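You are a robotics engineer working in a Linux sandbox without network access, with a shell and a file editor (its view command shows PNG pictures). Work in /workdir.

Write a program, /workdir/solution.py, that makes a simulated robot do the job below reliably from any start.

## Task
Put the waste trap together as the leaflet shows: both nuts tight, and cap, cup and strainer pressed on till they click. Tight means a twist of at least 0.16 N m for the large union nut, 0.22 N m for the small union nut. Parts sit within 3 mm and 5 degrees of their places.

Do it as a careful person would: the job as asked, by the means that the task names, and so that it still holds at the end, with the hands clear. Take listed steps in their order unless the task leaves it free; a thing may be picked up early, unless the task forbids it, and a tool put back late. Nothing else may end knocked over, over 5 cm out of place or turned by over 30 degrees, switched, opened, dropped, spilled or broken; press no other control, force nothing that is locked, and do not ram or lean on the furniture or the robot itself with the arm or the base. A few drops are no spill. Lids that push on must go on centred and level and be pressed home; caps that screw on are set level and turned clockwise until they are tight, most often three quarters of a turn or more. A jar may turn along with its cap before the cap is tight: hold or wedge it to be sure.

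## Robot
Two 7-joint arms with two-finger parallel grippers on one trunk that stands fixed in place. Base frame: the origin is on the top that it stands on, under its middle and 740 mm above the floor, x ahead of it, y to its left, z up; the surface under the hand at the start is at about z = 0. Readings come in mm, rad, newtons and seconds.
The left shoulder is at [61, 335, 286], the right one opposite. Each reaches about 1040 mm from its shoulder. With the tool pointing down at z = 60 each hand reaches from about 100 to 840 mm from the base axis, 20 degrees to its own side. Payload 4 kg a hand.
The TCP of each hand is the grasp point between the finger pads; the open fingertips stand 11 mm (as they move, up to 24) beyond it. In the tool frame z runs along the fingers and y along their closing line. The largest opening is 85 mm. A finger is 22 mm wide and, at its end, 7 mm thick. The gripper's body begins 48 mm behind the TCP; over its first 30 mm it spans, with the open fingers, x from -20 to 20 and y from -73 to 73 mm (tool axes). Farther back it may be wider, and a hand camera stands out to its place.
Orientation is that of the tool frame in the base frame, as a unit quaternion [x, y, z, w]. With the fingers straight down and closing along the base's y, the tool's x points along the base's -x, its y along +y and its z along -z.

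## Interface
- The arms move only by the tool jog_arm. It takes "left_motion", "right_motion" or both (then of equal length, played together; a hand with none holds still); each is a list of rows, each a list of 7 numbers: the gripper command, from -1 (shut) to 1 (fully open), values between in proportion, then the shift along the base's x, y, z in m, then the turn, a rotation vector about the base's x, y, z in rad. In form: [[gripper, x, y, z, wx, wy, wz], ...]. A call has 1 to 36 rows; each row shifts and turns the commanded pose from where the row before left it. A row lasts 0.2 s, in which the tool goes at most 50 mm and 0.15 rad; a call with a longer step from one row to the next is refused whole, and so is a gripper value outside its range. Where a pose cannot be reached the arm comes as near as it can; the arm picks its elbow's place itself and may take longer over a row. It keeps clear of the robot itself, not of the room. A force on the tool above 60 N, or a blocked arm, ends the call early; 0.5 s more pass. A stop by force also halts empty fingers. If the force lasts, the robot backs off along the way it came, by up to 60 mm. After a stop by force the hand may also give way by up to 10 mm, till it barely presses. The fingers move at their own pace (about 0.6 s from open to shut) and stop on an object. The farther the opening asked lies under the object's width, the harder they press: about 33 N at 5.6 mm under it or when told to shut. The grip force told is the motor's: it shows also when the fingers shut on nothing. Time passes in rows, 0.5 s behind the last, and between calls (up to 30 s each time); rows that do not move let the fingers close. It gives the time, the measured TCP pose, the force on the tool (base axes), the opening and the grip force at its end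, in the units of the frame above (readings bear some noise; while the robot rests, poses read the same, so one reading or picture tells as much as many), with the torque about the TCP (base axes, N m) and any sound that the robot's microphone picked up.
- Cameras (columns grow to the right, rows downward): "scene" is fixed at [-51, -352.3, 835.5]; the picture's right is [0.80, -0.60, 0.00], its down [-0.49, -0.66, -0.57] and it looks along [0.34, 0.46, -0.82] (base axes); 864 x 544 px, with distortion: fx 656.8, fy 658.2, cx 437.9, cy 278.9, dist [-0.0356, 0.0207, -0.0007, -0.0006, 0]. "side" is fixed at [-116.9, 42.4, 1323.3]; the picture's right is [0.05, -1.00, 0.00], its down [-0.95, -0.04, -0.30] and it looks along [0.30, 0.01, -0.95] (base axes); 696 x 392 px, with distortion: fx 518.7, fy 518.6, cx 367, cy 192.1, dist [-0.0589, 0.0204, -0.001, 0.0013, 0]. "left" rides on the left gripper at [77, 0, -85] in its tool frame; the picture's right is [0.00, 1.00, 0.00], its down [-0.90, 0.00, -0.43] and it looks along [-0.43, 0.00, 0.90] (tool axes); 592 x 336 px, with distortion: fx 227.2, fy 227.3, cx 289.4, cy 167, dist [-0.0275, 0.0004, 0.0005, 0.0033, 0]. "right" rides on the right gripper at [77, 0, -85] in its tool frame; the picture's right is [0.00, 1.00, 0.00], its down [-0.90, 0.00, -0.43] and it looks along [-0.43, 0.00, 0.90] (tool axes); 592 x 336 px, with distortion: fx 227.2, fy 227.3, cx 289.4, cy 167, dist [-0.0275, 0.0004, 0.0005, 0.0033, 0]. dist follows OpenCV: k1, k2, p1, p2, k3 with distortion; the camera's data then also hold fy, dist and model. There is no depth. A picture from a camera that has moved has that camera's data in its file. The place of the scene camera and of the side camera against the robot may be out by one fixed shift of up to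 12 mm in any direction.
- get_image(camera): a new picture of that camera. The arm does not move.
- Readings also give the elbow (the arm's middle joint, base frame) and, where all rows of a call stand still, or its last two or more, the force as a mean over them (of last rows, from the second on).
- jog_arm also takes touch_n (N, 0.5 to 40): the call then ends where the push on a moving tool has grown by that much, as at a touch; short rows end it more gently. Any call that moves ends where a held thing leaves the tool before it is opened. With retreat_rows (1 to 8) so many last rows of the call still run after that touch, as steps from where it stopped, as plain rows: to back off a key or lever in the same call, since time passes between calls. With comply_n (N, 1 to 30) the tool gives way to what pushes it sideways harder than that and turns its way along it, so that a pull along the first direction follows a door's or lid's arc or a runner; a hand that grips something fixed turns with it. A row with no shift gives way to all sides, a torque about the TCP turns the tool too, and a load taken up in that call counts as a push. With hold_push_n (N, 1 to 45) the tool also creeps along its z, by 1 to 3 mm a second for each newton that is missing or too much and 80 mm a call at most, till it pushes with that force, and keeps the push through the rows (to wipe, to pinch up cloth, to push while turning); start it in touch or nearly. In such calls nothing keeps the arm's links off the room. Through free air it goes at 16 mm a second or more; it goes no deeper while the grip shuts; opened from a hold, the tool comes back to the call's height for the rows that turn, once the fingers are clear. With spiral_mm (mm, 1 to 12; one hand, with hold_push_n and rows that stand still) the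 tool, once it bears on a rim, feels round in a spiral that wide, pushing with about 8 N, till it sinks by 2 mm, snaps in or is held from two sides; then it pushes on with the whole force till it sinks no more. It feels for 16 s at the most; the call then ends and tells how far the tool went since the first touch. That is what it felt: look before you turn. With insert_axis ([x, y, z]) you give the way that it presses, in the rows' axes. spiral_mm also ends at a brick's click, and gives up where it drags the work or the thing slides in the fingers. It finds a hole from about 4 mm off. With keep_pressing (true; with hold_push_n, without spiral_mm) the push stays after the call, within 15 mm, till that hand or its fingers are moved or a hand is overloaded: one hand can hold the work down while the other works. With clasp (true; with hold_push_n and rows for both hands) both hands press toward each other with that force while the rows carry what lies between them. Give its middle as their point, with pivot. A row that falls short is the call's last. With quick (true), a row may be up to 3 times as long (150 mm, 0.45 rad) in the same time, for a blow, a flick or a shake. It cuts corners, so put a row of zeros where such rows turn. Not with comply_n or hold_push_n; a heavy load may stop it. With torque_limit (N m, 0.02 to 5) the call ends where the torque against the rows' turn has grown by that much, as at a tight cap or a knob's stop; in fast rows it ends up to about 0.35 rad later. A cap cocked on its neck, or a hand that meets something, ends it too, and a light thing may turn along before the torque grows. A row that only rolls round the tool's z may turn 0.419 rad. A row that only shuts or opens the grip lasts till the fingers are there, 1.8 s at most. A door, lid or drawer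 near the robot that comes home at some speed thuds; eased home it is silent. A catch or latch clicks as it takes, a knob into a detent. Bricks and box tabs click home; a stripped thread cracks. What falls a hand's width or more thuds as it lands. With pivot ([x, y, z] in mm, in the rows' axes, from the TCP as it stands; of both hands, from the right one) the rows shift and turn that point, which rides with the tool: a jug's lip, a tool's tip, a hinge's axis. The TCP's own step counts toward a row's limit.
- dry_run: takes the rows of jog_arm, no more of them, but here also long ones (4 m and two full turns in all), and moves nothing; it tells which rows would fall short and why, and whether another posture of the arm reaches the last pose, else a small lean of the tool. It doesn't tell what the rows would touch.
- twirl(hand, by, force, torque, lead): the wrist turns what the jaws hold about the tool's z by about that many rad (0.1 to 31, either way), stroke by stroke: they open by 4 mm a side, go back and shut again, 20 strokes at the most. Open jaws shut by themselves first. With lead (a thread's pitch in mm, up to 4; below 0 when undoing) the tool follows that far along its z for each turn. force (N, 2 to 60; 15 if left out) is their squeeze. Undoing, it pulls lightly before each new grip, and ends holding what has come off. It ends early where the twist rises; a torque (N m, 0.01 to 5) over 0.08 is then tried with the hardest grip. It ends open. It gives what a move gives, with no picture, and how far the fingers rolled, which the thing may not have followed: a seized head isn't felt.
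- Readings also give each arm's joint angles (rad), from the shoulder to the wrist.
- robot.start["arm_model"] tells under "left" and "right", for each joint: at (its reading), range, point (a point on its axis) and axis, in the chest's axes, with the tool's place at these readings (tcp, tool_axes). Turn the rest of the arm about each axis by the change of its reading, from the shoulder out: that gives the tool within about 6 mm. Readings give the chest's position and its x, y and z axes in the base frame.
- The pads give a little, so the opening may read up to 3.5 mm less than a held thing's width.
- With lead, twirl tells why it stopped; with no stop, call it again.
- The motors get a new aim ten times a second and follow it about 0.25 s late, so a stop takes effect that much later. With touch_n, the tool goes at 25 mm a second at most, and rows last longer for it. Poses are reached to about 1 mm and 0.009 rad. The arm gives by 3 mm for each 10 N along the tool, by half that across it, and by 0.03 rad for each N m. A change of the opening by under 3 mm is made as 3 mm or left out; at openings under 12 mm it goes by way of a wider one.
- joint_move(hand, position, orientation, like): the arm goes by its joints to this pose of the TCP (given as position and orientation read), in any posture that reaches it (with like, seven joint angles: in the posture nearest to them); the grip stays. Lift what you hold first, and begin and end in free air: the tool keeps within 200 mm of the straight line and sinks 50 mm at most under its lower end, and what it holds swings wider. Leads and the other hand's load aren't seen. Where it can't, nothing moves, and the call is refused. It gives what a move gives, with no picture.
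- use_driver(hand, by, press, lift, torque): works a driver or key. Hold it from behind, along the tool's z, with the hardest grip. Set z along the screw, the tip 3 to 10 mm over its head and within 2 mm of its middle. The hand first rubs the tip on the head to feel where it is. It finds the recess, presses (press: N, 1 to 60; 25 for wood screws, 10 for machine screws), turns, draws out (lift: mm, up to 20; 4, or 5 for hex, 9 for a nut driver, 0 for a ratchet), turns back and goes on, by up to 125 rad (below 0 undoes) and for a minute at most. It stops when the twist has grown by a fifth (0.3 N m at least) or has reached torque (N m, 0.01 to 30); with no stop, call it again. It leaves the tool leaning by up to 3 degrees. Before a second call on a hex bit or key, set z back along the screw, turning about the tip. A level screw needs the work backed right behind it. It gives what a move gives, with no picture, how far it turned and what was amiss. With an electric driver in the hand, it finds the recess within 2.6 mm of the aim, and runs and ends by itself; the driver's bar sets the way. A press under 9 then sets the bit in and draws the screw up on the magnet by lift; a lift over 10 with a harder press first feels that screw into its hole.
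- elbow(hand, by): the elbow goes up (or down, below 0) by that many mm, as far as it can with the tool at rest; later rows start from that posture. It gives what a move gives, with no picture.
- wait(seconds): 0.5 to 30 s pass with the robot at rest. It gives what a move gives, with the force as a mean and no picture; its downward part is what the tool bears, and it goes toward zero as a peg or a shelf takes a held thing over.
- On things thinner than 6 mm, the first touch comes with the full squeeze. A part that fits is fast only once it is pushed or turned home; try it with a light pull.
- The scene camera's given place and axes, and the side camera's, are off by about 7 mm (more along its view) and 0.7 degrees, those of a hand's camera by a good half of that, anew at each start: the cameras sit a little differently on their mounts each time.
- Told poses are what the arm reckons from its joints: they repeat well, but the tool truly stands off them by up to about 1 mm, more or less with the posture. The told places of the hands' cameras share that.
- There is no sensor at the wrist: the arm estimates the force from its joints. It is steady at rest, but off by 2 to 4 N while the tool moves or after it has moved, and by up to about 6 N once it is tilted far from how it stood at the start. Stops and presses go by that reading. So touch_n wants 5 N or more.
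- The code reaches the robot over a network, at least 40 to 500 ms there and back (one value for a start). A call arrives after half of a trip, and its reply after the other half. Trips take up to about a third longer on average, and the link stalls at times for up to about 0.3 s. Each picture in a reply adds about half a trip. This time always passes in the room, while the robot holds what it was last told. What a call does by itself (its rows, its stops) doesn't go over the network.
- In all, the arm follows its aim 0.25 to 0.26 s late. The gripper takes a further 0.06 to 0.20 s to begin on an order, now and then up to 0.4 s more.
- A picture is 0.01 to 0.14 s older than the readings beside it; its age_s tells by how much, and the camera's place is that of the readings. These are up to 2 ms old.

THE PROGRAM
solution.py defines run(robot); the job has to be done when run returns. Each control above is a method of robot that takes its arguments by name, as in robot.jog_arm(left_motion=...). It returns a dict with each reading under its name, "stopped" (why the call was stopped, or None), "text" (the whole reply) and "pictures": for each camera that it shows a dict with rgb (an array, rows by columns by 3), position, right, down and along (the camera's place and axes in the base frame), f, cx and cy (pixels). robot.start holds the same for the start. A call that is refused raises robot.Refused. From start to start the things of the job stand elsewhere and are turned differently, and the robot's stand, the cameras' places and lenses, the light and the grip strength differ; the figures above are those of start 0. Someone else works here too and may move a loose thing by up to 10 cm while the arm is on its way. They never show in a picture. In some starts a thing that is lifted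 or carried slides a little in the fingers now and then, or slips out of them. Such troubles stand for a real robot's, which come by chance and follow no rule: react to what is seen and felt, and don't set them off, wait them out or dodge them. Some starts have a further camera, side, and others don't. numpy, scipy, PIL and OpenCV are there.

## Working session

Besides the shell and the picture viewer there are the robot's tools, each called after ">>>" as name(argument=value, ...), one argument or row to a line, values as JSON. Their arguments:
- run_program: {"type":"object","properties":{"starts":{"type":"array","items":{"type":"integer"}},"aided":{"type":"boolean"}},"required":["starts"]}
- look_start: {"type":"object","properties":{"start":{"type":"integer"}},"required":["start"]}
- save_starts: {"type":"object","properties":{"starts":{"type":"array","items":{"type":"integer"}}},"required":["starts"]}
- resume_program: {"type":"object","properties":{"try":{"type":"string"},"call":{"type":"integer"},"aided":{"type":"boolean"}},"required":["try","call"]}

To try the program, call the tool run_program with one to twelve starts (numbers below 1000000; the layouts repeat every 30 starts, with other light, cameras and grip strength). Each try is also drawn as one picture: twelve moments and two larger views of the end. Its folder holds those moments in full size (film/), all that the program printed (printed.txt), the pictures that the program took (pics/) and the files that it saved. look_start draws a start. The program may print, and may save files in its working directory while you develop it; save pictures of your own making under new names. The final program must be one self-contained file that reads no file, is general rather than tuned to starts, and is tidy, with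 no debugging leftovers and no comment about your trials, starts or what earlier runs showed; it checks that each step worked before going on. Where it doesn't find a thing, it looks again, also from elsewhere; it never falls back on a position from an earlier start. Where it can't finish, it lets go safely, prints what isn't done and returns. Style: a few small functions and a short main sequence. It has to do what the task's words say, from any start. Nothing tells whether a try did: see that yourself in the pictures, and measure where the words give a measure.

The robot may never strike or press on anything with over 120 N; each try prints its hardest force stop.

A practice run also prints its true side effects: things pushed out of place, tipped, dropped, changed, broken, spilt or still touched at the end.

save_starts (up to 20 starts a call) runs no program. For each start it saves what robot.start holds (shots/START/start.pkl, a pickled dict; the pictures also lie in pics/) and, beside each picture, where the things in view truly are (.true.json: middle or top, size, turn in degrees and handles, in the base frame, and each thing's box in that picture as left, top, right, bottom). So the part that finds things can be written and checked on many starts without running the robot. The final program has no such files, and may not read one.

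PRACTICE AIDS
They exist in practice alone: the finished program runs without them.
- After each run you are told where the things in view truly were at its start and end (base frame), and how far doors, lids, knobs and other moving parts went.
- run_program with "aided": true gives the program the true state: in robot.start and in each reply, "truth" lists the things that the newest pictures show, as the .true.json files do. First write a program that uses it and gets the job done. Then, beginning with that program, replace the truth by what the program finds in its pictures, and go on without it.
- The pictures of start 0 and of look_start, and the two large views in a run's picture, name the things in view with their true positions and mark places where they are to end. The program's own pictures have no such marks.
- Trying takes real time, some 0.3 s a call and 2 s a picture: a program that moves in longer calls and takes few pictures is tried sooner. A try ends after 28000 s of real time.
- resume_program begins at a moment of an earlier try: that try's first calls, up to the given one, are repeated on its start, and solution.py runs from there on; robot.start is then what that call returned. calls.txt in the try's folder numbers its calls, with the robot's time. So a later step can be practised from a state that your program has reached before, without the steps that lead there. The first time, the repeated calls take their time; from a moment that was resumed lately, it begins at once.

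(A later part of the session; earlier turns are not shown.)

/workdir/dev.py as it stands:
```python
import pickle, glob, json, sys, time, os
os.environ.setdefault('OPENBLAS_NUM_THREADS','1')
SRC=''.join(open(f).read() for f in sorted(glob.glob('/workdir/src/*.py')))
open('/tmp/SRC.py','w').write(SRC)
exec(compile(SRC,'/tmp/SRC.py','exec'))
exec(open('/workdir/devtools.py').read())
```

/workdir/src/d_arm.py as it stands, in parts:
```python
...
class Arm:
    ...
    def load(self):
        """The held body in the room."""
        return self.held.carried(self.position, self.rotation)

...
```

```bash
cd /workdir; cat src/d_arm.py
```

```text
# ---------------------------------------------------------------- moving

class Mishap(Exception):
    """A step went wrong in a way that a fresh look and another try may mend."""

    def __init__(self, what, place=None):
        super().__init__(what)
        self.place = place


def turns_between(first, second):
    return Rotation.from_matrix(second @ np.swapaxes(first, -1, -2)).as_rotvec()


def upright_tool(headings):
    return turn(np.multiply.outer(headings, Z)) @ DOWN


class Arm:
    """One arm. A posture is its bearing, lean, elbow bend and three wrist angles, with the elbow straight up."""
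    UPPER, FORE, HAND = 420.8, 314.4, 309.4
    LOW, HIGH = np.array([[-2.4, -1.0, 0.25, -2.3, 0.3, -2.6], [2.4, 1.9, 2.5, 2.3, 1.95, 2.6]])
    FLIP = np.diag([-1.0, -1.0, 1.0])

    def __init__(self, robot, side, sign, sounds):
        self.robot, self.side, self.sign, self.sounds = robot, side, sign, sounds
        self.shoulder = np.array([60, 335 * sign, 286])
        self.mount = np.zeros(6)  # how the camera sits off its told place and axes
        self.held, self.hold = None, None  # the held body, in the tool frame, and the grip on it
        self.note(robot.start)
        self.asked = self.opening

    def note(self, reply):
        self.position, self.joints = (np.array(reply[f'{self.side}_{key}'], float) for key in ('position', 'joint angles'))
        self.rotation = Rotation.from_quat(reply[f'{self.side}_orientation']).as_matrix()
        self.opening, self.squeeze = reply[f'{self.side}_opening'], reply[f'{self.side}_gripper_force']
        self.sounds += re.findall('snap|click|pop', str(reply.get('heard')))
        return reply

    def call(self, control, **arguments):
        try:
            return self.note(getattr(self.robot, control)(**arguments))
        except self.robot.Refused as refusal:
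            raise Mishap(f'the robot refused: {refusal}') from refusal

    def load(self):
        """The held body in the room."""
        return self.held.carried(self.position, self.rotation)

    def points(self, opening):
        """Points all over the hand and what it holds, in the tool frame."""
        if self.held:
            return np.vstack([hand_points(round(self.opening)), self.held.outline(CAMERA)[0]])
        return hand_points(round(opening))

    def parking(self):
        return np.array([330, 610 * self.sign, 310.0]), upright_tool(self.sign * 2.2)

    def postures(self, positions, rotations):
        wrists = positions - self.HAND * rotations[..., 2] - self.shoulder
        cosines = (norm(wrists) ** 2 - self.UPPER ** 2 - self.FORE ** 2) / (2 * self.UPPER * self.FORE)
        bends = np.clip(np.arccos(np.clip(cosines, -1, 1)), self.LOW[2] - 0.02, self.HIGH[2] + 0.02)
        bearings = np.arctan2(wrists[:, 1], wrists[:, 0])
        leans = angle_between(wrists, Z) - np.arctan2(self.FORE * np.sin(bends), self.UPPER + self.FORE * np.cos(bends))
        forearms = Rotation.from_euler('ZY', np.c_[bearings, leans + bends])
        return np.c_[bearings, leans, bends, (forearms.inv() * Rotation.from_matrix(rotations @ self.FLIP)).as_euler('ZYZ')]

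    def poses(self, postures):
        uppers = Rotation.from_euler('ZY', postures[:, :2])
        forearms = uppers * Rotation.from_rotvec(postures[:, 2:3] * Y)
        rotations = (forearms * Rotation.from_euler('ZYZ', postures[:, 3:])).as_matrix() @ self.FLIP
        return self.shoulder + uppers.apply(self.UPPER * Z) + forearms.apply(self.FORE * Z) + self.HAND * rotations[..., 2], rotations

    def strain(self, positions, rotations):
        """A cost for each pose that grows near the joints' limits and is infinite beyond them."""
        postures = self.postures(positions, rotations)
        room = np.minimum(postures - self.LOW, self.HIGH - postures)
        return np.where(room.min(1) > 0, 0.6 * np.exp(-abs(room) / 0.25).sum(1), np.inf)

    def effort(self, positions, rotations):
        """About how many seconds it takes to get to each pose."""
        changes = self.postures(positions, rotations) - self.postures(self.position[None], self.rotation[None])
        return abs(changes[:, 5]) / 0.7 + norm(positions - self.position) / 200

    def jog(self, shifts, turns, **options):
        """Plays the rows and tells whether a touch ended them."""
        rows = np.c_[np.full(len(shifts), np.clip(self.asked / 42.5 - 1, -1, 1)), np.divide(shifts, 1000), turns]
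        for some in np.split(rows, range(36, len(rows), 36)):
            stopped = self.play(some, **options)
            if 'left the tool' in stopped and self.held:
                self.held = None
                raise Mishap('it slipped out of the fingers', self.position)
            if stopped and 'left the tool' not in stopped and not options:
                played = int(next(iter(re.findall(r'row (\d+)', stopped)), len(some)))
                self.play(some[:played][:-4:-1] * np.r_[1, [-1] * 6])
                raise Mishap(f'the {self.side} arm met something and backed off')
            if stopped:
                return True
        return False

    def play(self, rows, **options):
        return self.call('jog_arm', **{f'{self.side}_motion': rows.tolist()}, **options)['stopped'] or ''

    def shift(self, shift, turning=(0, 0, 0), step=20, **options):
        count = int(max(norm(shift) / step, norm(turning) / 0.12)) + 1
        return self.jog([np.divide(shift, count)] * count, [np.divide(turning, count)] * count, **options)

    def feel(self, position, force):
        """Goes straight to a position unless something is in the way. A first touch may be just friction in the joints."""
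        for _ in range(2):
            if not self.shift(position - self.position, step=5, touch_n=force):
                return

    def settle(self, position, rotation, tolerance=1):
        """Goes straight to a pose nearby and makes good what it falls short by."""
        for _ in range(4):
            shift, turning = position - self.position, turns_between(self.rotation, rotation)
            if norm(shift * [1, 1, 0.4]) > tolerance or norm(turning) > 0.012:
                self.shift(shift * (1 if norm(shift) > 2 else 0.7), turning)
        self.expect(position, 3)

    def expect(self, position, tolerance):
        if norm((position - self.position) * [1, 1, 0.4]) > tolerance:
            raise Mishap(f'the {self.side} arm fell short of its goal')

    def grip(self, opening):
        self.asked = opening
        self.shift(0 * Z)

    def route(self, position, rotation, height, bulge):
        """Poses that go straight up to a height, across by the joints and bulging away from the trunk, and straight down."""
        def riser(foot, turned):
            return self.postures(np.linspace(foot, [*foot[:2], height], 12), np.tile(turned, (12, 1, 1)))

        up, down = riser(self.position, self.rotation), riser(position, rotation)[::-1]
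        up[:, 5] = self.sign * self.joints[6] + wrap(up[:, 5] - self.sign * self.joints[6])
        positions, rotations = self.poses(np.vstack([up, np.linspace(up[-1], down[0], 30), down]))
        positions[12:-12, 0] += bulge * np.sqrt(np.linspace(0, 2, 30) * np.linspace(2, 0, 30))
        return positions, rotations

    def travel(self, position, rotation, bodies, opening=None):
        """Goes to a pose over the bodies, as low as clears them well."""
        self.asked = self.asked if opening is None else opening
        points, best, most = self.points(max(self.opening, self.asked)), None, 0
        for bulge, lift in lattice([0, 50, 100], np.arange(0, 330, 30)):
            positions, rotations = self.route(position, rotation, max(self.position[2], position[2]) + lift, bulge)
            room = min(gaps(p + points @ r.T, bodies).min() for p, r in zip(positions[13:-13], rotations[13:-13]))
            if room > most + 2:
                best, most = (np.vstack([self.position, positions]), np.vstack([[self.rotation], rotations])), room
            if most > 18:
                break
        if best is None:
            raise Mishap(f'the {self.side} arm finds no clear way')
        self.follow(*best)
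        self.expect(position, 25)

    def follow(self, positions, rotations):
        """Follows closely spaced poses, easing in and out."""
        efforts = np.maximum(norm(np.diff(positions, axis=0)) / 40, norm(turns_between(rotations[:-1], rotations[1:])) / 0.14)
        times = np.r_[0, np.cumsum(efforts + 1e-6)]
        paces = np.r_[0, 0.4, np.ones(int(times[-1])), 0.6, 0.2]
        moments = np.minimum(np.cumsum(paces) / paces.sum(), 1) * times[-1]
        places = np.transpose([np.interp(moments, times, column) for column in positions.T])
        turned = Slerp(times, Rotation.from_matrix(rotations))(moments).as_matrix()
        self.jog(np.diff(places, axis=0), turns_between(turned[:-1], turned[1:]))

    def unfold(self, position, rotation):
        """Goes by the joints into the posture with the elbow straight up."""
        angles = self.postures(position[None], rotation[None])[0] * [-self.sign, 1, 1, self.sign, 1, self.sign]
        self.call('joint_move', hand=self.side, position=position.tolist(), like=np.insert(angles, 2, 0).tolist(),
                  orientation=Rotation.from_matrix(rotation).as_quat().tolist())

    def park(self, bodies):
        """Goes out of the other arm's way and puts the elbow up again if it has swung aside."""
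        self.travel(*self.parking(), bodies, 85)
        if abs(self.joints[2]) > 0.4:
            self.unfold(*self.parking())

    def look(self):
        picture = self.robot.get_image(camera=self.side)['pictures'][self.side]
        return View(picture, self.mount, Body(gripper(self.opening), self.position, self.rotation))
```

```bash
cd /workdir; ./lgp 049_start159 gasket 40 220; echo ------; ./lgp 049_start161 hose 40 220; echo -----; ./lgp 049_start163 lnut 40 220
```

```text
 779.8 > install gasket [call 280]
 779.8 < offset (218.18, -184.00, 0.00)
 779.8 < engaged False
 779.8 > advance gasket True [call 280]
 779.8 > pick_up gasket [call 280]
 779.8 < plan_grasp G(right [249.9 291.5 42.7] slant 0 open 25 span 9 h 2 cost 5.2 [ 1.28 1.08 0.94 0. 1.13 -1.6 ])
 787.1 . l [329.9 610.4 309.8] f [-0.2 -2. -1.1] mz 0.04 w 85.3 0.0 
 790.6 . l [330.2 610.2 310.7] f [-0.3 -1.9 2.2] mz -0.11 w 85.3 0.1 
 793.8 . r [ 422.1 -543.6 403.2] f [ 0. 1.2 -0.9] mz 0.04 w 84.7 0.0 ['the right wrist leant on something, up to 37 N', 'row 8: the arm was blocked (hand on something outside); SYNC']
 795.0 . r [ 337.9 -627.3 397.8] f [-1.2 -0.6 0.8] mz -0.07 w 84.7 0.2 
 795.0 ! pick_up the right arm met something and backed off
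 795.0 ! advance the right arm met something and backed off
 795.0 > recover gasket [call 284]
 795.8 . r [ 338.2 -627.1 397.9] f [-0.8 -0.6 0.8] mz -0.06 w 84.7 0.0 
 797.8 . r [ 338.1 -626.7 428.6] f [-2. -1. 0.] mz -0.01 w 84.7 0.1 
 797.8 > search [256.2 315. 18.5] [call 286]
 800.2 . r [ 409.3 -567.3 433.3] f [-1.4 0.1 -0.7] mz 0.02 w 84.7 0.1 ['the right wrist leant on something, up to 58 N', 'row 5: the arm was blocked (hand on something outside); SYNC']
 802.1 . r [ 324.1 -648.5 429.2] f [-0.3 -1.2 -1.7] mz -0.16 w 84.7 0.1 
 802.1 ! search the right arm met something and backed off
 802.1 ! recover the right arm met something and backed off
 802.1 > recover gasket [call 288]
 803.7 . r [ 324.1 -648.4 429.3] f [-0.3 -1.2 -1.7] mz -0.16 w 84.7 0.1 
 805.5 . r [ 323.8 -648.2 459.6] f [-1.1 -0.2 -1.1] mz -0.06 w 84.7 0.1 
 805.5 > inspect gasket [call 290]
 807.3 . r [ 422. -544.2 460.8] f [-1.3 -0.8 0.6] mz 0.03 w 84.7 0.1 ['the right wrist leant on something, up to 44 N', 'row 6: the arm was blocked; SYNC']
 808.5 . r [ 358.3 -644. 459.8] f [ 0.1 -1.1 -1. ] mz -0.14 w 84.7 0.0 ['the right wrist leant on something, up to 4 N']
 808.5 ! inspect the right arm met something and backed off
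 808.5 ! recover the right arm met something and backed off
 808.5 > recover gasket [call 292]
 809.3 . r [ 358.9 -643.4 459.6] f [-0.1 -0.8 -0.8] mz -0.13 w 84.7 0.1 
 811.3 . r [ 358.8 -643.6 490.2] f [-1.9 0.1 -2.3] mz -0.06 w 84.7 0.1 
 811.3 > inspect gasket [call 294]
 812.9 . r [ 426.9 -563.1 493.9] f [-2.1 1.5 0.5] mz -0.07 w 84.7 0.0 ['the right wrist leant on something, up to 37 N', 'row 5: the arm was blocked; SYNC']
 814.1 . r [ 362.5 -662.4 492.8] f [ 0.8 1.2 -1.3] mz -0.04 w 84.7 0.0 ['the right wrist leant on something, up to 7 N']
 814.1 ! inspect the right arm met something and backed off
 814.1 ! recover the right arm met something and backed off
 814.1 > recover gasket [call 296]
 814.9 . r [ 362.7 -662.2 493.1] f [ 0.2 1.2 -1.3] mz -0.05 w 84.7 0.1 
 816.7 . r [ 362. -661.4 510.6] f [-0.6 -0.2 -0.5] mz -0.07 w 84.7 0.1 ['right hand out of reach, approached as far as the arm can: row 6 (row 6: joint 6 at its end (1 is at the shoulder); short by 6.0 mm and 0.0 rad)']
 816.7 > inspect gasket [call 298]
------
 96.5 > install hose [call 44]
 96.5 < offset (182.81, -95.02, 0.88)
 96.5 < engaged False
 96.5 > advance hose True [call 44]
 96.5 > pick_up hose [call 44]
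 96.5 < plan_grasp G(left [ 513.6 -144.9 46.2] slant 6 open 37 span 21 h 45 cost 8.3 [-0.78 1.15 0.75 -0.07 1.31 2.38])
 132.2 . r [ 329.1 -610.9 310.4] f [ 0.1 0.5 -1.6] mz -0.08 w 85.1 0.0 
 135.3 . l [475.7 490.6 469. ] f [-1.3 0.6 0.1] mz -0.08 w 85.1 0.0 ['the left wrist leant on something, up to 50 N', 'row 11: the arm was blocked (hand on something outside); SYNC']
 137.3 . l [407.9 584.2 467.7] f [-0.5 -0.4 -0.1] mz -0.3 w 85.1 0.0 ['the left wrist leant on something, up to 6 N']
 137.3 ! pick_up the left arm met something and backed off
 137.3 ! advance the left arm met something and backed off
 137.3 > recover hose [call 47]
 138.9 . l [407.2 584.7 467.3] f [-0.9 0. -0.1] mz -0.17 w 85.1 0.1 
 140.9 . l [407.3 584.1 497.1] f [-0.9 -1.2 -0.9] mz -0.16 w 85.1 0.0 
 140.9 > search [ 507.9 -144.9 32. ] [call 49]
 142.6 . l [479. 505.5 496.6] f [-0.4 -0.1 0.5] mz -0.05 w 85.1 0.1 ['the left wrist leant on something, up to 33 N', 'row 5: the arm was blocked; SYNC']
 143.8 . l [413.1 602.2 500.9] f [-0.1 0.3 -0.2] mz -0.12 w 85.1 0.1 ['the left wrist leant on something, up to 8 N']
 143.8 ! search the left arm met something and backed off
 143.8 ! recover the left arm met something and backed off
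 143.8 > recover hose [call 51]
 144.6 . l [413.4 601.3 500.7] f [ 0.1 -0.5 -0.2] mz 0.01 w 85.1 0.0 
 145.8 . l [413.6 601.4 509.3] f [-0.8 0.4 -0.4] mz -0.28 w 85.1 0.1 ['left hand out of reach, approached as far as the arm can: row 3 (row 3: joint 6 at its end (1 is at the shoulder); short by 6.0 mm and 0.0 rad)']
 145.8 > inspect hose [call 53]
 147.7 . l [483.7 471.8 509.5] f [-2.1 -0.4 -0.5] mz -0.13 w 85.1 0.0 ['the left wrist leant on something, up to 9 N', 'row 6: the force on the tool passed its limit at 60 N (the readings are from after the stop); SYNC']
 148.8 . l [463.1 537.8 511. ] f [-2.3 -0.9 0.6] mz 0.02 w 85.1 0.2 ['left hand out of reach, approached as far as the arm can: row 2 (row 2: joint 6 at its end (1 is at the shoulder); short by 10.0 mm and 0.017 rad)']
 148.8 ! inspect the left arm met something and backed off
 148.8 ! recover the left arm met something and backed off
 148.8 > recover hose [call 55]
 149.6 . l [463.2 537.3 511.1] f [-2.2 -0.9 0.6] mz 0.06 w 85.1 0.0 
 151.4 . l [459. 535.7 528.1] f [-0.8 0.1 -0.8] mz -0.22 w 85.1 0.1 
 151.4 > inspect hose [call 57]
 153.3 . l [495.6 398.3 529.2] f [ 0.6 0.7 -0.7] mz 0.03 w 85.1 0.0 ['left hand out of reach, approached as far as the arm can: row 6 (row 6: joint 6 at its end (1 is at the shoulder); short by 10.0 mm and 0.017 rad)', '
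 154.7 . l [484.1 516.7 529.9] f [ 0.2 -0.7 -0.1] mz -0.06 w 85.1 0.1 ['the left wrist leant on something, up to 8 N']
 154.7 ! inspect the left arm met something and backed off
 154.7 ! recover the left arm met something and backed off
 154.7 > recover hose [call 59]
 155.7 . l [484. 516.6 530. ] f [-0.3 -0.5 0.4] mz -0.02 w 85.1 0.0 
 156.5 . l [484.1 516.6 529.9] f [-0.4 -0.4 0.4] mz -0.02 w 85.1 0.0 ['left hand out of reach, approached as far as the arm can: row 1 (row 1: joint 6 at its end (1 is at the shoulder); short by 3.0 mm and 0.017 rad)']
 156.5 > inspect hose [call 61]
 157.9 . l [499.3 458.8 529.3] f [-2.1 -0.5 0. ] mz 0.04 w 85.1 0.0 ['the left wrist leant on something, up to 6 N', 'row 4: the force on the tool passed its limit at 60 N (the readings are from after the stop); SYNC']
-----
 329.2 > install lnut [call 142]
 329.2 < offset (120.63, -91.50, 0.00)
 329.2 < engaged False
 329.2 > advance lnut True [call 142]
 329.2 > pick_up lnut [call 142]
 329.2 < plan_grasp G(right [259.8 243.1 38.7] slant 0 open 69 span 52.8 h 19 cost 3.2 [ 1.24 0.98 1.17 0. 0.99 -0.59])
 336.7 . l [329.8 610.5 310.2] f [ 2.3 -0.1 0.2] mz -0.06 w 85.1 0.0 
 340.1 . l [329.8 610.1 310.1] f [ 2.4 0.6 -0.4] mz -0.18 w 85.1 0.1 
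 343.3 . r [ 544. -397.5 392.9] f [-0.6 -1. 1.5] mz -0.01 w 85.1 0.1 ['the right wrist leant on something, up to 24 N', 'row 12: the arm was blocked; SYNC']
 344.6 . r [ 500.8 -504.5 390.9] f [0.2 0.5 1. ] mz 0.06 w 85.1 0.0 ['the right wrist leant on something, up to 10 N']
 344.6 ! pick_up the right arm met something and backed off
 344.6 ! advance the right arm met something and backed off
 344.6 > recover lnut [call 146]
 345.4 . r [ 501. -504.2 390.9] f [0.7 0.8 1.1] mz 0.05 w 85.1 0.0 
 346.7 . r [ 499.5 -504.3 397. ] f [0.7 0. 0.7] mz 0.0 w 85.1 0.1 ['the right wrist leant on something, up to 44 N', 'row 4: the arm was blocked; SYNC']
 346.7 > search [259.8 243.1 21.5] [call 148]
 347.8 . r [ 497.2 -503.7 396.8] f [ 1. -0.4 2.1] mz 0.01 w 85.1 0.1 ['the right wrist leant on something, up to 47 N', 'hardest press of base, trunk or arm so far: 43 N', 'row 2: the arm was blocked (hand on something o
 348.8 . r [ 483.4 -525.6 366.5] f [0.3 0.6 1.8] mz 0.06 w 85.1 0.0 ['hardest press of base, trunk or arm so far: 43 N']
 348.8 ! search the right arm met something and backed off
 348.8 ! recover the right arm met something and backed off
 348.8 > recover lnut [call 150]
 349.6 . r [ 484.1 -525. 365.8] f [0.9 0.5 1.7] mz 0.08 w 85.1 0.1 ['hardest press of base, trunk or arm so far: 43 N']
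 351.6 . r [ 484.5 -525.2 396.4] f [ 0.7 -0.6 0.4] mz -0.05 w 85.1 0.0 ['hardest press of base, trunk or arm so far: 43 N']
 351.6 > inspect lnut [call 152]
 353.1 . r [ 501. -488.7 395.4] f [-0.1 -1.3 0.5] mz -0.03 w 85.1 0.0 ['the right wrist leant on something, up to 30 N', 'hardest press of base, trunk or arm so far: 43 N', 'row 3: the arm was blocked; SYNC']
 354.5 . r [ 464.7 -574.4 394.8] f [1.9 0.2 1.4] mz 0.03 w 85.1 0.1 ['hardest press of base, trunk or arm so far: 43 N']
 354.5 ! inspect the right arm met something and backed off
 354.5 ! recover the right arm met something and backed off
 354.5 > recover lnut [call 154]
 355.4 . r [ 464.8 -574.3 394.8] f [2. 0.3 1.3] mz 0.03 w 85.1 0.0 ['hardest press of base, trunk or arm so far: 43 N']
 357.4 . r [ 465.2 -574.8 424.8] f [-0.5 -0.1 0.3] mz -0.07 w 85.1 0.0 ['hardest press of base, trunk or arm so far: 43 N']
 357.4 > inspect lnut [call 156]
 358.6 . r [ 468.6 -569.3 424.7] f [-0.1 -0.8 0.9] mz 0.07 w 85.1 0.2 ['the right wrist leant on something, up to 16 N', 'hardest press of base, trunk or arm so far: 43 N', 'row 2: the arm was blocked (hand on something 
 359.6 . r [ 443.1 -616.3 424.6] f [ 1.6 -0.3 0.4] mz -0.03 w 85.1 0.2 ['hardest press of base, trunk or arm so far: 43 N']
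 359.6 ! inspect the right arm met something and backed off
 359.6 ! recover the right arm met something and backed off
 359.6 > recover lnut [call 158]
 360.4 . r [ 443.1 -616.3 424.5] f [1.7 0.1 0.3] mz -0.03 w 85.1 0.1 ['hardest press of base, trunk or arm so far: 43 N']
 362.2 . r [ 443.7 -616.6 454.4] f [ 0.9 0.2 -0.5] mz -0.1 w 85.1 0.0 ['hardest press of base, trunk or arm so far: 43 N']
 362.2 > inspect lnut [call 160]
```

```bash
cd /workdir; cat src/g_job.py
```

```text
# ---------------------------------------------------------------- the steps

TRIES = 10


def pick_up(scene, part):
    scene.use(plan_grasp(scene, part).arm)
    views = scene.look_round(scene.loose[part].centre, 2 if scene.loose[part].axis[2] > 0.7 else 4, 70, part)
    scene.confirm(part, views, doubt=True)
    (_, arm, grip, position, rotation, opening), planned = plan_grasp(scene, part), scene.loose[part]
    held = planned.seen_from(position, rotation)
    scene.use(arm)
    arm.travel(position - APPROACH * rotation[:, 2], rotation, scene.obstacles(), opening)
    scene.confirm(part, views + [arm.look()])
    position = position + scene.loose[part].centre - planned.centre
    arm.settle(position - APPROACH * rotation[:, 2], rotation)
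    arm.feel(position, 6)
    if norm(position - arm.position) > 3:
        raise Mishap('the fingers met something on their way')
    if part is GASKET:
        arm.shift(-6 * Z, step=1.2, touch_n=6)
    arm.grip(0)
    if abs(arm.opening - grip.width) > min(4, grip.width / 2):
        raise Mishap('the fingers did not close on it')
    arm.held, arm.hold = held.moved((position - arm.position)[2] * rotation[2]), grip
    if arm.shift(25 * Z, step=5, touch_n=10):
        let_go(arm)
        scene.sounds.append('snap')
        raise Mishap('it holds fast against a light pull')
    del scene.loose[part]


def let_go(arm):
    opening = arm.hold.span + SLACK if arm.held else arm.opening + SLACK * (arm.squeeze > 5)
    arm.held = None
    arm.grip(opening)
    arm.shift(-30 * arm.rotation[:, 2], step=5, touch_n=20)


def set_down(scene, part):
    arm = scene.arm
    position, rotation, body = plan_parking(scene, part)
    arm.travel(position + 30 * Z, rotation, scene.obstacles())
    arm.shift(position - 10 * Z - arm.position, step=4, touch_n=5)
    scene.loose[part] = body
    let_go(arm)


def measure_load(arm, part, view):
    """Measures how the part lies in the fingers, which keep it from rolling unless they hold it by its wall."""
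    twists, roll = np.kron(np.eye(2), arm.rotation.T)[:5], 0.03 if part.grip.wall else 1e-4
    spreads = [1, 0.8, 0.6, roll, 0.03], [5, 1.5, 4, roll, 0.12]
    if part is RED:  # half hidden by a finger, whose edges mislead
        view, twists, spreads = view.reddened(), np.eye(6)[:5], [[2, 2, 0.6, 0.04, 0.04]] * 2
    as_taken, slid = (refine([view], arm.load(), twists, spread) for spread in spreads)
    body, quality = slid if slid[1] > as_taken[1] + 0.12 else as_taken
    if quality < 0.17 or abs(arm.opening - part.grip.width) > 2.5:
        raise Mishap('it does not lie in the fingers as it should')
    arm.held = body.seen_from(arm.position, arm.rotation)


def line_up(scene, part, rotation):
    """Brings the held part upright over its seat, by views that show both."""
    arm = scene.arm

    def hover():
        return scene.seat(part).centre + hover_height(scene, part) * Z - rotation @ arm.held.centre

    for _ in range(4):
        expected = hover()
        arm.travel(plan_sighting(scene, part, expected, rotation), rotation, scene.obstacles())
        view = arm.look()
        measure_load(arm, part, view)
        scene.track_trap([view], [arm.load()])
        if part in GOES_ON:
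            scene.track_top(view, GOES_ON[part], [arm.load()])
        tilt = swing(arm.load().axis, Z)
        rotation = turn(tilt * (norm(tilt) > 0.035)) @ arm.rotation
        if norm((hover() - expected)[:2]) < 5 and norm(tilt) < 0.1:
            return arm.settle(hover(), rotation)
    raise Mishap('it does not line up with its seat')


def lower(scene, part):
    """Lowers the held part to where it rests. Where it is held up, it is nudged and then feels round for the way."""
    arm = scene.arm

    def held_up(step, force):
        rest = part.seat[2] + part.travel
        arm.shift((rest - 3 - arm.load().centre[2]) * Z, step=step, touch_n=force)
        return arm.load().centre[2] > rest + 5

    if held_up(5, 6) and held_up(1.5, 12):
        arm.jog([0 * Z] * 2, [0 * Z] * 2, hold_push_n=10, spiral_mm=3, insert_axis=[0, 0, -1])
        if held_up(5, 6):
            raise Mishap('it does not go on')
        scene.trap = scene.trap.moved((arm.load().centre - scene.seat(part).centre) * [1, 1, 0])


def hook_on(scene, part):
    """Slips a ring over its tube like a button through its hole: one side first, which then guides the rest on."""
    arm, bore = scene.arm, part.shape.profile[0, 0]
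    centre, pull = scene.seat(part).centre + part.travel * Z, -1 if part is RED else -1.7

    def pose(side, beyond, above, tilt):
        """The tool's pose that dips the ring toward a side, with the edge of its bore there that far from the rim."""
        lip, tilted = bore * side - part.shape.half * Z, turn(tilt * np.cross(Z, side))
        rotation = turn(swing(arm.load().axis, tilted @ Z)) @ arm.rotation
        return centre + lip + beyond * side + above * Z - tilted @ lip - rotation @ arm.held.centre, rotation

    sides = unit(np.outer([1, -1], arm.rotation[:, 0] * [1, 1, 0]))
    side = sides[arm.strain(*map(np.array, zip(*[pose(side, 0, 0, 0.34) for side in sides]))).argmin()]
    for stage in (2.5, 6, 0.34), (2.5, -4, 0.34), (pull, -4, 0.34), (pull, -4, 0.08):
        position, rotation = pose(side, *stage)
        arm.shift(position - arm.position, turns_between(arm.rotation, rotation), step=2)
    position, rotation = pose(side, pull, -9, 0.03)
    arm.shift(position - arm.position, turns_between(arm.rotation, rotation), step=2, touch_n=5)


def put_on(scene, part):
    """Takes the held part to the trap, or sets it down for a better grasp. Tells whether it is on the trap."""
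    arm = scene.arm
    cost, _, rotation = plan_placing(scene, arm, part, arm.held)
    if cost == np.inf or arm.hold is not part.grip:
        set_down(scene, part)
        return False
    line_up(scene, part, rotation)
    (hook_on if part in SEALS else lower)(scene, part)
    scene.loose[part] = arm.load()
    let_go(arm)
    return True


def reach_down(scene, part, opening, tips, aside=0 * Z, clear=False):
    """Brings the upright hand down the part's axis until the fingertips are at that height or, unless the way has to be clear, touch.

    Returns the pose that it came from.
    """
    arm = scene.arm
    goal = np.r_[scene.seat(part).centre[:2], tips + fingertip(opening)] + aside
    rise = max(scene.top(), scene.loose[part].centre[2] + part.shape.reach) + 12 - tips
    cost, position, rotation = best_pose(arm, np.tile(goal, (len(HEADINGS), 1)), upright_tool(HEADINGS), opening,
                                         [FURNITURE, *scene.clutter(part)], rise)
    if cost == np.inf:
        raise Mishap('the hand cannot get over it')
    arm.travel(position + rise * Z, rotation, scene.obstacles(), opening)
    arm.settle(position + rise * Z, rotation)
    arm.feel(arm.position - rise * Z, 6)
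    if clear and arm.position[2] > goal[2] + 4:
        raise Mishap('the fingers met something on their way')
    return position + rise * Z, rotation


def flip_on(scene, part):
    """Tips a ring that hangs by one side of its tube's rim over toward the other side."""
    side = unit((scene.loose[part].centre - scene.seat(part).centre) * [1, 1, 0])
    rim = part.seat[2] - part.shape.half + part.travel
    reach_down(scene, part, 0, rim + 3, 28 * side)
    scene.arm.shift(-30 * side, step=3, touch_n=6)
    scene.arm.shift(25 * Z)


def press(scene, part):
    """Pushes the part home with the fingertips. Tells whether it has clicked, if it is to.

    A ring that is jammed askew on its tube's rim is first tamped flush with it.
    """
    arm, bottom = scene.arm, part.seat[2] - part.shape.half
    _, above, tilt = scene.offset(part)
    jammed = part in SEALS and above > part.travel - 14
    if jammed and tilt > 0.6:
        flip_on(scene, part)
    for opening, height in [(part.push[0] - 10, part.travel)] * int(jammed) + [part.push]:
        origin = reach_down(scene, part, opening, bottom + height - 1)
        arm.jog([0 * Z] * 10, [0 * Z] * 10, hold_push_n=34 if part in CLICKING else 8)
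        if part in SEALS:
            arm.grip(2 * part.shape.radius + SLACK)
        arm.settle(*origin, tolerance=2)
    return part not in CLICKING or scene.sounds[-1:] in (['snap'], ['click'])


def proof_twist(arm, torque):
    """Whether what is between the fingers bears that torque clockwise."""
    opening = arm.opening
    arm.grip(0)
    borne = arm.jog([0 * Z] * 20, [-0.006 * Z] * 20, torque_limit=torque)
    arm.grip(opening)
    return borne


def screw(scene, part):
    """Turns the nut clockwise. Tells whether it has come tight."""
    arm, grip, torque = scene.arm, part.grip, part.twist + 0.13
    bottom = scene.loose[part].centre[2] - part.shape.half
    above, _ = reach_down(scene, part, grip.width + SLACK, bottom + grip.height - grip.beyond + 1, clear=True)
    tight = any('torque asked' in arm.call('twirl', hand=arm.side, by=15, force=15, torque=torque, lead=2.5)['text']
                for _ in range(2))
    tight = tight and proof_twist(arm, torque)
    arm.shift(above - arm.position)
    return tight


def square_up(scene, part):
    """Centres the gasket, so that it drops over the cup's lip, by nipping it and the equally wide cup both ways."""
    arm, width = scene.arm, 2 * part.shape.radius
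    above, _ = reach_down(scene, part, width + SLACK, part.seat[2] - 10, clear=True)
    for last in False, True:
        arm.grip(width - 2)
        arm.grip(width + SLACK)
        if not last:
            arm.shift(0 * Z, np.sign(arm.sign * arm.joints[6] + 1e-6) * np.pi / 2 * Z)
    arm.shift(above - arm.position)
    return True


def engaged(scene, part):
    """Whether the part is so far onto its place that pushing or turning takes it home."""
    beside, above, tilt = scene.offset(part)
    if part in SEALS:
        return beside < 5 + 8 * tilt and above < part.travel + 3
    return beside < 5 and above < 10 and tilt < (0.4 if part in NUTS else 0.15)


def seated(scene, part):
    """Whether the part is at its place. A nut's thread keeps it true, so that only its height can be wrong."""
    beside, above, tilt = scene.offset(part)
    if part in NUTS:
        return engaged(scene, part) and above < 4
    return np.hypot(beside, above - 0.5) < 2.8 and tilt < 0.085


def advance(scene, part, afresh):
    """Takes a part as far toward its seat as it goes in one try. Tubes and sealing rings mostly drop home by themselves."""
    if afresh:
        scene.sounds.clear()
        pick_up(scene, part)
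        if not put_on(scene, part):
            return
    drive_home = screw if part in NUTS else square_up if part is GASKET else press
    fast = afresh and part in TUBES + SEALS or drive_home(scene, part)
    scene.inspect(part)
    if part not in scene.loose:
        raise Mishap('it does not show on the trap', scene.seat(part).centre)
    if fast and seated(scene, part):
        scene.finish(part)


def in_the_way(scene, part):
    """A loose part that has to be set aside before this one can be taken, or None."""
    body, cleared = scene.loose[part], copy(scene)
    cleared.loose = {other: scene.loose[other] for other in scene.loose if other is not part}
    for other in [None, *sorted(cleared.loose, key=lambda each: norm(scene.loose[each].centre - body.centre))[:3]]:
        cleared.loose.pop(other, None)
        if best_grasp(cleared, part, body):
            return other
    return None


def recover(scene, part, mishap):
    """Frees the hand and looks for the part afresh: on the trap, where things went wrong, and all over the table."""
    arm = scene.arm
    if arm.held:
        arm.shift(max(0, scene.seat(part).centre[2] + hover_height(scene, part) - arm.load().centre[2]) * Z)
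        set_down(scene, part)
        return
    let_go(arm)
    if abs(arm.joints[2]) > 0.8:
        arm.shift(max(0, scene.top() + 140 - arm.position[2]) * Z)
        arm.unfold(arm.position, arm.rotation)
    place = scene.loose.pop(part).centre if part in scene.loose else mishap.place
    if place is None or norm((place - scene.seat(part).centre)[:2]) < 45:
        scene.inspect(part)
    if place is not None and part not in scene.loose:
        scene.search(place)
    if part not in scene.loose:
        scene.survey(RANDOM.uniform([-40, -40, 0], [0, 80, 60]))


def install(scene, part):
    """Tries until the part is home. One that a further push has not moved on is taken off and put on anew."""
    mishap, handled, afresh = None, part, True
    for _ in range(TRIES):
        try:
            if mishap:
                recover(scene, handled, mishap)
            mishap, handled = None, part
            if scene.sounds[-1:] == ['pop'] and CUP in scene.done and not all(install(scene, each) for each in scene.reopen(CUP)):
                return False
            if part not in scene.loose:
                raise Mishap('it is nowhere to be seen')
            afresh = not engaged(scene, part) or not (afresh or part in NUTS)
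            handled = afresh and in_the_way(scene, part) or part
            if handled is part:
                advance(scene, part, afresh)
            else:
                pick_up(scene, handled)
                set_down(scene, handled)
        except Mishap as trouble:
            mishap = trouble
            print(f'{handled.name}: {mishap}')
        if part in scene.done:
            return True
    return False


def prepare(scene):
    """Unfolds the arms and finds the things. Tells whether that has worked."""
    for attempt in range(4):
        try:
            for arm in scene.arms:
                arm.unfold(*arm.parking())
            scene.survey(RANDOM.uniform([-40, -40, 0], [0, 80, 60]) * (attempt > 0))
            return True
        except Mishap as mishap:
            print(f'first look: {mishap}')
    return False


def withdraw(scene):
    """Lowers what is still held until it rests, lets it go, and takes the hand away."""
    arm = scene.arm
    try:
        if arm and arm.held:
            arm.shift(-arm.load().centre[2] * Z, step=5, touch_n=6)
            let_go(arm)
        scene.use(None)
    except Mishap as mishap:
        print(f'the hand is not parked: {mishap}')


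def run(robot):
    scene = Scene(robot)
    finished = prepare(scene) and all(install(scene, part) for part in PARTS)
    withdraw(scene)
    print('The trap is assembled.' if finished else 'Not done: ' + ', '.join(part.name for part in PARTS if part not in scene.done))
```

```bash
cd /workdir; ls runs/049_start159 runs/049_start159/film; cat lg; echo; cat lgp; echo; cat sm; cat batch.py; cat hooks.py | head -120
```

```text
runs/049_start159:
SRC.py
calls.txt
film
film.png
log.txt
pics
printed.txt
solution.py
state_blue.pkl
state_cap.pkl
state_cup.pkl
state_gasket.pkl
state_hose.pkl
state_lnut.pkl
state_pipe.pkl
state_red.pkl
state_snut.pkl
views.pkl

runs/049_start159/film:
00_0s.png
01_26s.png
02_57s.png
03_82s.png
04_133s.png
05_176s.png
06_229s.png
07_286s.png
08_374s.png
09_446s.png
10_669s.png
11_827s.png
#!/bin/bash
# lg RUN FROM TO
awk -v a=$2 -v b=$3 '$1+0>=a && $1+0<=b' runs/$1/log.txt | sed "s/('trap', array(\(.*\)), \(.*\))/T\1 \2/; s/  */ /g; s/the force on the tool changed by as much as was asked/TOUCH/; s/the commanded pose is now the measured one/SYNC/" | cut -c1-${4:-190}

#!/bin/bash
# lgp RUN PART [lines] [width]
awk -v p="> install $2 " 'index($0,"> install ")&&f{exit} index($0,p){f=1} f' runs/$1/log.txt | sed "s/('trap', array(\(.*\)), \(.*\))/T\1 \2/; s/  */ /g; s/the force on the tool changed by as much as was asked/TOUCH/; s/the commanded pose is now the measured one/SYNC/; s/; the commanded pose now lies on the row's line, as far along as the tool got//; s/ q3 [-0-9.]* q7 [-0-9.]*//; s/stopped in row/row/; s/ (left hand)//; s/ (right hand)//" | cut -c1-${4:-170} | head -${3:-1000}

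#!/bin/bash
# sm RUN PART: condensed
./lgp $1 $2 2000 ${4:-150} | grep -E "plan_grasp G|! |view|plan_parking|offset|find_parts|> (press|screw|hook_on|lower|search|survey|inspect)|left the tool|heard|Traceback" | awk '/ view /{k=$4 $5 $6 $7; if(k==p) next; p=k; sub(/ T\[.*/,"")} {print}' | grep -vE "! (advance|pick_up|put_on)" | head -${3:-60}
exec(open('/workdir/dev.py').read().replace("/tmp/SRC.py","SRC.py"))
exec(open('/workdir/hooks.py').read())
TRIES=6
def experiment(robot):
    scene = Scene(robot)
    for arm in scene.arms: arm.unfold(*arm.parking())
    scene.survey()
    NEED={RED:HOSE,SMALL_NUT:RED,CAP:SMALL_NUT,BLUE:PIPE,LARGE_NUT:BLUE,CUP:LARGE_NUT,GASKET:CUP,STRAINER:GASKET}
    for part in PARTS:
        if part in NEED and NEED[part] not in scene.done: continue
        if not install(scene, part) and scene.arm.held: break
    scene.use(None)
    print('not done:', [NAME[part] for part in PARTS if part not in scene.done])
import functools, traceback, inspect as _inspect
_LOG=open('log.txt','w',buffering=1); _PK=open('views.pkl','wb'); _S=dict(t=0,stack=[],n=0,truth={},scene=None,part=None,calls=0)
def log(*a): print(f"{_S['t']:6.1f}",' '*len(_S['stack']),*a,file=_LOG)
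def _fmt(x):
    if isinstance(x,Part): return NAME[x]
    if isinstance(x,Body): return f'<{x.centre.round(1)} t{tiltof(x)}>'
    if isinstance(x,Grasp): return f'G({x.arm.side} {x.position.round(1)} slant {np.degrees(angle_between(x.rotation[:,2],-Z)):.0f} open {x.opening:.0f} span {x.grip.span} h {x.grip.height} cost {x.cost:.1f} {x.arm.postures(x.position[None],x.rotation[None])[0]})'
    if isinstance(x,(tuple,)): return '('+', '.join(map(_fmt,x))+')'
    if isinstance(x,(float,np.floating)): return f'{x:.2f}'
    if isinstance(x,(bool,np.bool_,int,str)): return str(x)
    if isinstance(x,np.ndarray) and x.size<=9: return str(x.round(1).ravel())
    if isinstance(x,dict): return '{'+', '.join(f'{_fmt(k)}:{_fmt(v)}' for k,v in x.items())+'}'
    return ''
def _save(sc,part):
    pose=lambda b:(b.centre,b.rotation)
    pickle.dump(dict(trap=pose(sc.trap),props=[pose(b) for b in sc.props],loose={NAME[p]:pose(b) for p,b in sc.loose.items()},done=[NAME[p] for p in sc.done],mounts=[a.mount for a in sc.arms],arm=sc.arms.index(sc.arm)),open(f'state_{NAME[part]}.pkl','wb'))
def restore(robot,run,name):
    d=pickle.load(open(f'/workdir/runs/{run}/state_{name}.pkl','rb')); robot.start=robot.wait(seconds=0.5); sc=Scene(robot)
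    sc.trap=TRAP.at(*d['trap']); sc.props=[B.at(*x) for B,x in zip((BOARD,LEAFLET),d['props'])]; sc.arm=sc.arms[d['arm']]
    for a,m in zip(sc.arms,d['mounts']): a.mount[:]=m
    for n in d['done']: sc.loose[SHORT[n]]=0; sc.finish(SHORT[n])
    sc.loose={SHORT[n]:SHORT[n].model.at(*x) for n,x in d['loose'].items()}
    return sc
def resume(robot,run,name,last='strainer'):
    sc=restore(robot,run,name)
    for p in PARTS[PARTS.index(SHORT[name]):PARTS.index(SHORT[last])+1]:
        if not install(sc,p): break
    sc.use(None); print('done',[NAME[p] for p in sc.done])
def _wrap(f,name,enter=True):
    @functools.wraps(f)
    def g(*a,**k):
        for x in a:
            if isinstance(x,Scene): _S['scene']=x
            if isinstance(x,Part) and name=='install': _S['part']=x; _save(_S['scene'],x)
        if enter: log('>',name,*[s for s in map(_fmt,a) if s],f"[call {_S['calls']}]")
        _S['stack'].append(name)
        try: r=f(*a,**k)
        except Mishap as e: _S['stack'].pop(); log('!',name,e.args[0]); raise
        _S['stack'].pop()
        if _fmt(r): log('<',name,_fmt(r))
        return r
    return g
for _n in 'install advance recover pick_up put_on set_down line_up lower hook_on press screw square_up proof_twist flip_on'.split():
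    if _n in globals(): globals()[_n]=_wrap(globals()[_n],_n)
for _n in 'plan_grasp find_parts in_the_way agreement plan_parking seated engaged'.split():
    if _n in globals(): globals()[_n]=_wrap(globals()[_n],_n,False)
for _n in 'survey search calibrate confirm inspect track_trap track_top'.split(): setattr(Scene,_n,_wrap(getattr(Scene,_n),_n))
Scene.offset=_wrap(Scene.offset,'offset',False)
_refine=refine
def refine(views,body,twists,spread,others=(),mount=None,search=True):
    r,q=_refine(views,body,twists,spread,others,mount,search)
    if 'find_parts' not in _S['stack'] and 'agreement' not in _S['stack']:
        log(f'refine v{[v.n for v in views][-4:]} solids {len(body.solids)} {_fmt(r)} d{(r.centre-body.centre).round(1)} rot{np.degrees(turns_between(body.rotation,r.rotation)).round(1)} q {q:.2f}','' if mount is None else mount*[1,1,1,57,57,57])
        pickle.dump(('fit',[v.n for v in views],list(_S['stack']),_S['part'] and NAME[_S['part']],len(body.solids),r.centre,r.rotation,q),_PK); _PK.flush()
    return r,q
_note=Arm.note
def _note2(self,reply):
    _note(self,reply); _S['t']=reply['time_s']; _S['reply']=reply; _S['calls']+=reply['time_s']>0
    if reply['time_s']>0 and not reply.get('pictures'):
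        extra=[l[:160] for l in reply['text'].split('\n') if not l.startswith(('left_','right_','time_s','chest','left joints','right joints','truth','stops so far'))]
        log('.',self.side[0],self.position,'f',np.array(reply[self.side+'_ft_force']),'mz',reply[self.side+'_moment'][2],'w',self.opening,self.squeeze,'q3 %.1f q7 %.1f'%(self.joints[2],self.joints[6]),extra or '')
    return reply
Arm.note=_note2
_look=Arm.look
def _look2(self):
    rb=self.robot
    class P:
        def get_image(_,**k): _S['reply']=rb.get_image(**k); _S['calls']+=1; return _S['reply']
    self.robot=P(); v=_look(self); self.robot=rb; v.n=_S['n']; _S['n']+=1; r=_S['reply']; T={t['name']:t for t in r.get('truth',[])}; _S['truth'].update(T)
    pickle.dump(('view',dict(n=v.n,tag=list(_S['stack']),part=_S['part'] and NAME[_S['part']],side=self.side,pic=r['pictures'][self.side],P=self.position,R=self.rotation,w=self.opening,truth=T,mount=self.mount.copy())),_PK); _PK.flush()
    t=_S['part'] and T.get(_S['part'].name); tr=T.get('bottle trap')
    log('view',v.n,t and (t['centre'],t['tilt']) or '',tr and ('trap',true_trap(tr).centre.round(1),tr['yaw']) or '')
    return v
Arm.look=_look2
_run=run
def run(robot):
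    t=time.time()
    try: (globals().get('experiment') or _run)(robot)
    except Exception: log(traceback.format_exc()); print(traceback.format_exc()[-500:])
    print('sim',_S['t'],'real',round(time.time()-t),'cpu',round(time.process_time()),'views',_S['n'])
```

View /workdir/start0/pics/000_side.png

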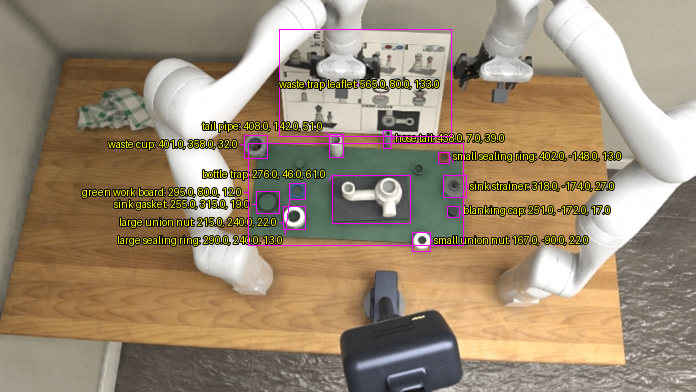

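View /workdir/runs/049_start159/film/11_827s.png

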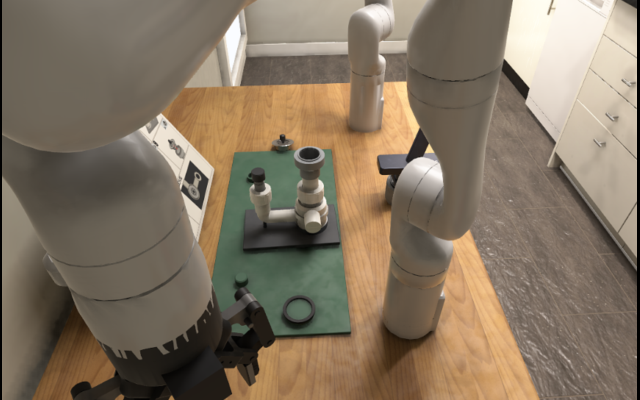

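```bash
cd /workdir; for r in runs/0[34]*; do [ -f $r/log.txt ] && grep -H "leant on\|was blocked" $r/log.txt | sed 's/  */ /g' | head -1 | cut -c1-220; done; python - <<'E'
import pickle,glob,collections
seen={}
for f in glob.glob('runs/049*/views.pkl'):
    with open(f,'rb') as h:
        while 1:
            try: r=pickle.load(h)
            except Exception: break
            if r[0]=='view':
                for k,t in r[1]['truth'].items():
                    seen.setdefault(k,(f,t))
for k,(f,t) in seen.items(): print(k,f,t.get('centre'),t.get('size'))
E
```

```text
runs/049_start153/log.txt: 852.6 . r [ 539.9 -398.6 389.9] f [-2.8 1.2 -2.5] mz -0.07 w 85.3 0.0 q3 -0.2 q7 1.4 ['the right wrist leant on something, up to 31 N', 'stopped in row 12 (right hand): the arm was blocked (han
runs/049_start155/log.txt: 820.0 . r [ 421.2 -542.1 403.2] f [-0.7 0.2 2.4] mz 0.05 w 85.2 0.1 q3 -0.1 q7 1.7 ['the right wrist leant on something, up to 34 N', 'stopped in row 8 (right hand): the arm was blocked (hand o
runs/049_start159/log.txt: 793.8 . r [ 422.1 -543.6 403.2] f [ 0. 1.2 -0.9] mz 0.04 w 84.7 0.0 q3 -0.1 q7 1.7 ['the right wrist leant on something, up to 37 N', 'stopped in row 8 (right hand): the arm was blocked (hand o
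runs/049_start161/log.txt: 135.3 . l [475.7 490.6 469. ] f [-1.3 0.6 0.1] mz -0.08 w 85.1 0.0 q3 -0.0 q7 1.3 ['the left wrist leant on something, up to 50 N', 'stopped in row 11 (left hand): the arm was blocked (hand on 
runs/049_start163/log.txt: 343.3 . r [ 544. -397.5 392.9] f [-0.6 -1. 1.5] mz -0.01 w 85.1 0.1 q3 -0.1 q7 1.8 ['the right wrist leant on something, up to 24 N', 'stopped in row 12 (right hand): the arm was blocked; the c
runs/049_start182/log.txt: 759.4 . r [ 479.2 -496.5 412.2] f [-0.2 0.5 0.3] mz 0.07 w 84.7 0.1 q3 0.2 q7 1.9 ['the right wrist leant on something, up to 49 N', 'hardest press of base, trunk or arm so far: 42 N', 'stopped
runs/049_start185/log.txt: 946.7 . r [ 423.7 -543.2 398. ] f [ 0.3 -2.3 -0.6] mz 0.14 w 85.3 0.0 q3 -0.1 q7 1.8 ['the right wrist leant on something, up to 30 N', 'stopped in row 8 (right hand): the arm was blocked (hand
runs/049_start191/log.txt: 133.8 . l [482.2 480.4 477.5] f [ 1.1 1.8 -0.5] mz -0.06 w 85.2 0.2 q3 -0.1 q7 1.3 ['the left wrist leant on something, up to 90 N', 'hardest press of base, trunk or arm so far: 59 N', 'stopped
runs/049_start193/log.txt: 367.0 . r [ 543.6 -397. 391.6] f [0.4 1.7 0.4] mz 0.08 w 85.1 0.0 q3 -0.2 q7 1.8 ['the right wrist leant on something, up to 66 N', 'hardest press of base, trunk or arm so far: 65 N', 'stopped 
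bottle trap runs/049_start157/views.pkl [346.0, 30.0, 61.0] [200.0, 122.0, 105.0]
tail pipe runs/049_start157/views.pkl [448.0, -30.0, 51.0] [32.0, 32.0, 85.0]
hose tail runs/049_start157/views.pkl [465.0, 60.0, 47.0] [21.0, 21.0, 78.0]
large sealing ring runs/049_start157/views.pkl [483.0, 317.0, 9.0] [41.0, 41.0, 9.0]
small sealing ring runs/049_start157/views.pkl [375.0, -124.0, 13.0] [30.0, 30.0, 9.0]
sink gasket runs/049_start157/views.pkl [305.0, 265.0, 19.0] [58.0, 58.0, 5.0]
large union nut runs/049_start157/views.pkl [211.0, 206.0, 21.0] [53.0, 53.0, 27.0]
small union nut runs/049_start157/views.pkl [483.0, -219.0, 20.0] [42.0, 42.0, 27.0]
blanking cap runs/049_start157/views.pkl [207.0, -100.0, 14.0] [26.0, 26.0, 18.0]
waste cup runs/049_start157/views.pkl [382.0, 294.0, 32.0] [58.0, 58.0, 48.0]
sink strainer runs/049_start157/views.pkl [286.0, -168.0, 27.0] [60.0, 60.0, 38.0]
green work board runs/049_start157/views.pkl [345.0, 30.0, 12.0] [560.0, 260.0, 24.0]
waste trap leaflet runs/049_start157/views.pkl [617.0, 30.0, 133.0] [420.0, 193.0, 265.0]
tea towel runs/049_start157/views.pkl [549.0, 704.0, 19.0] None
```

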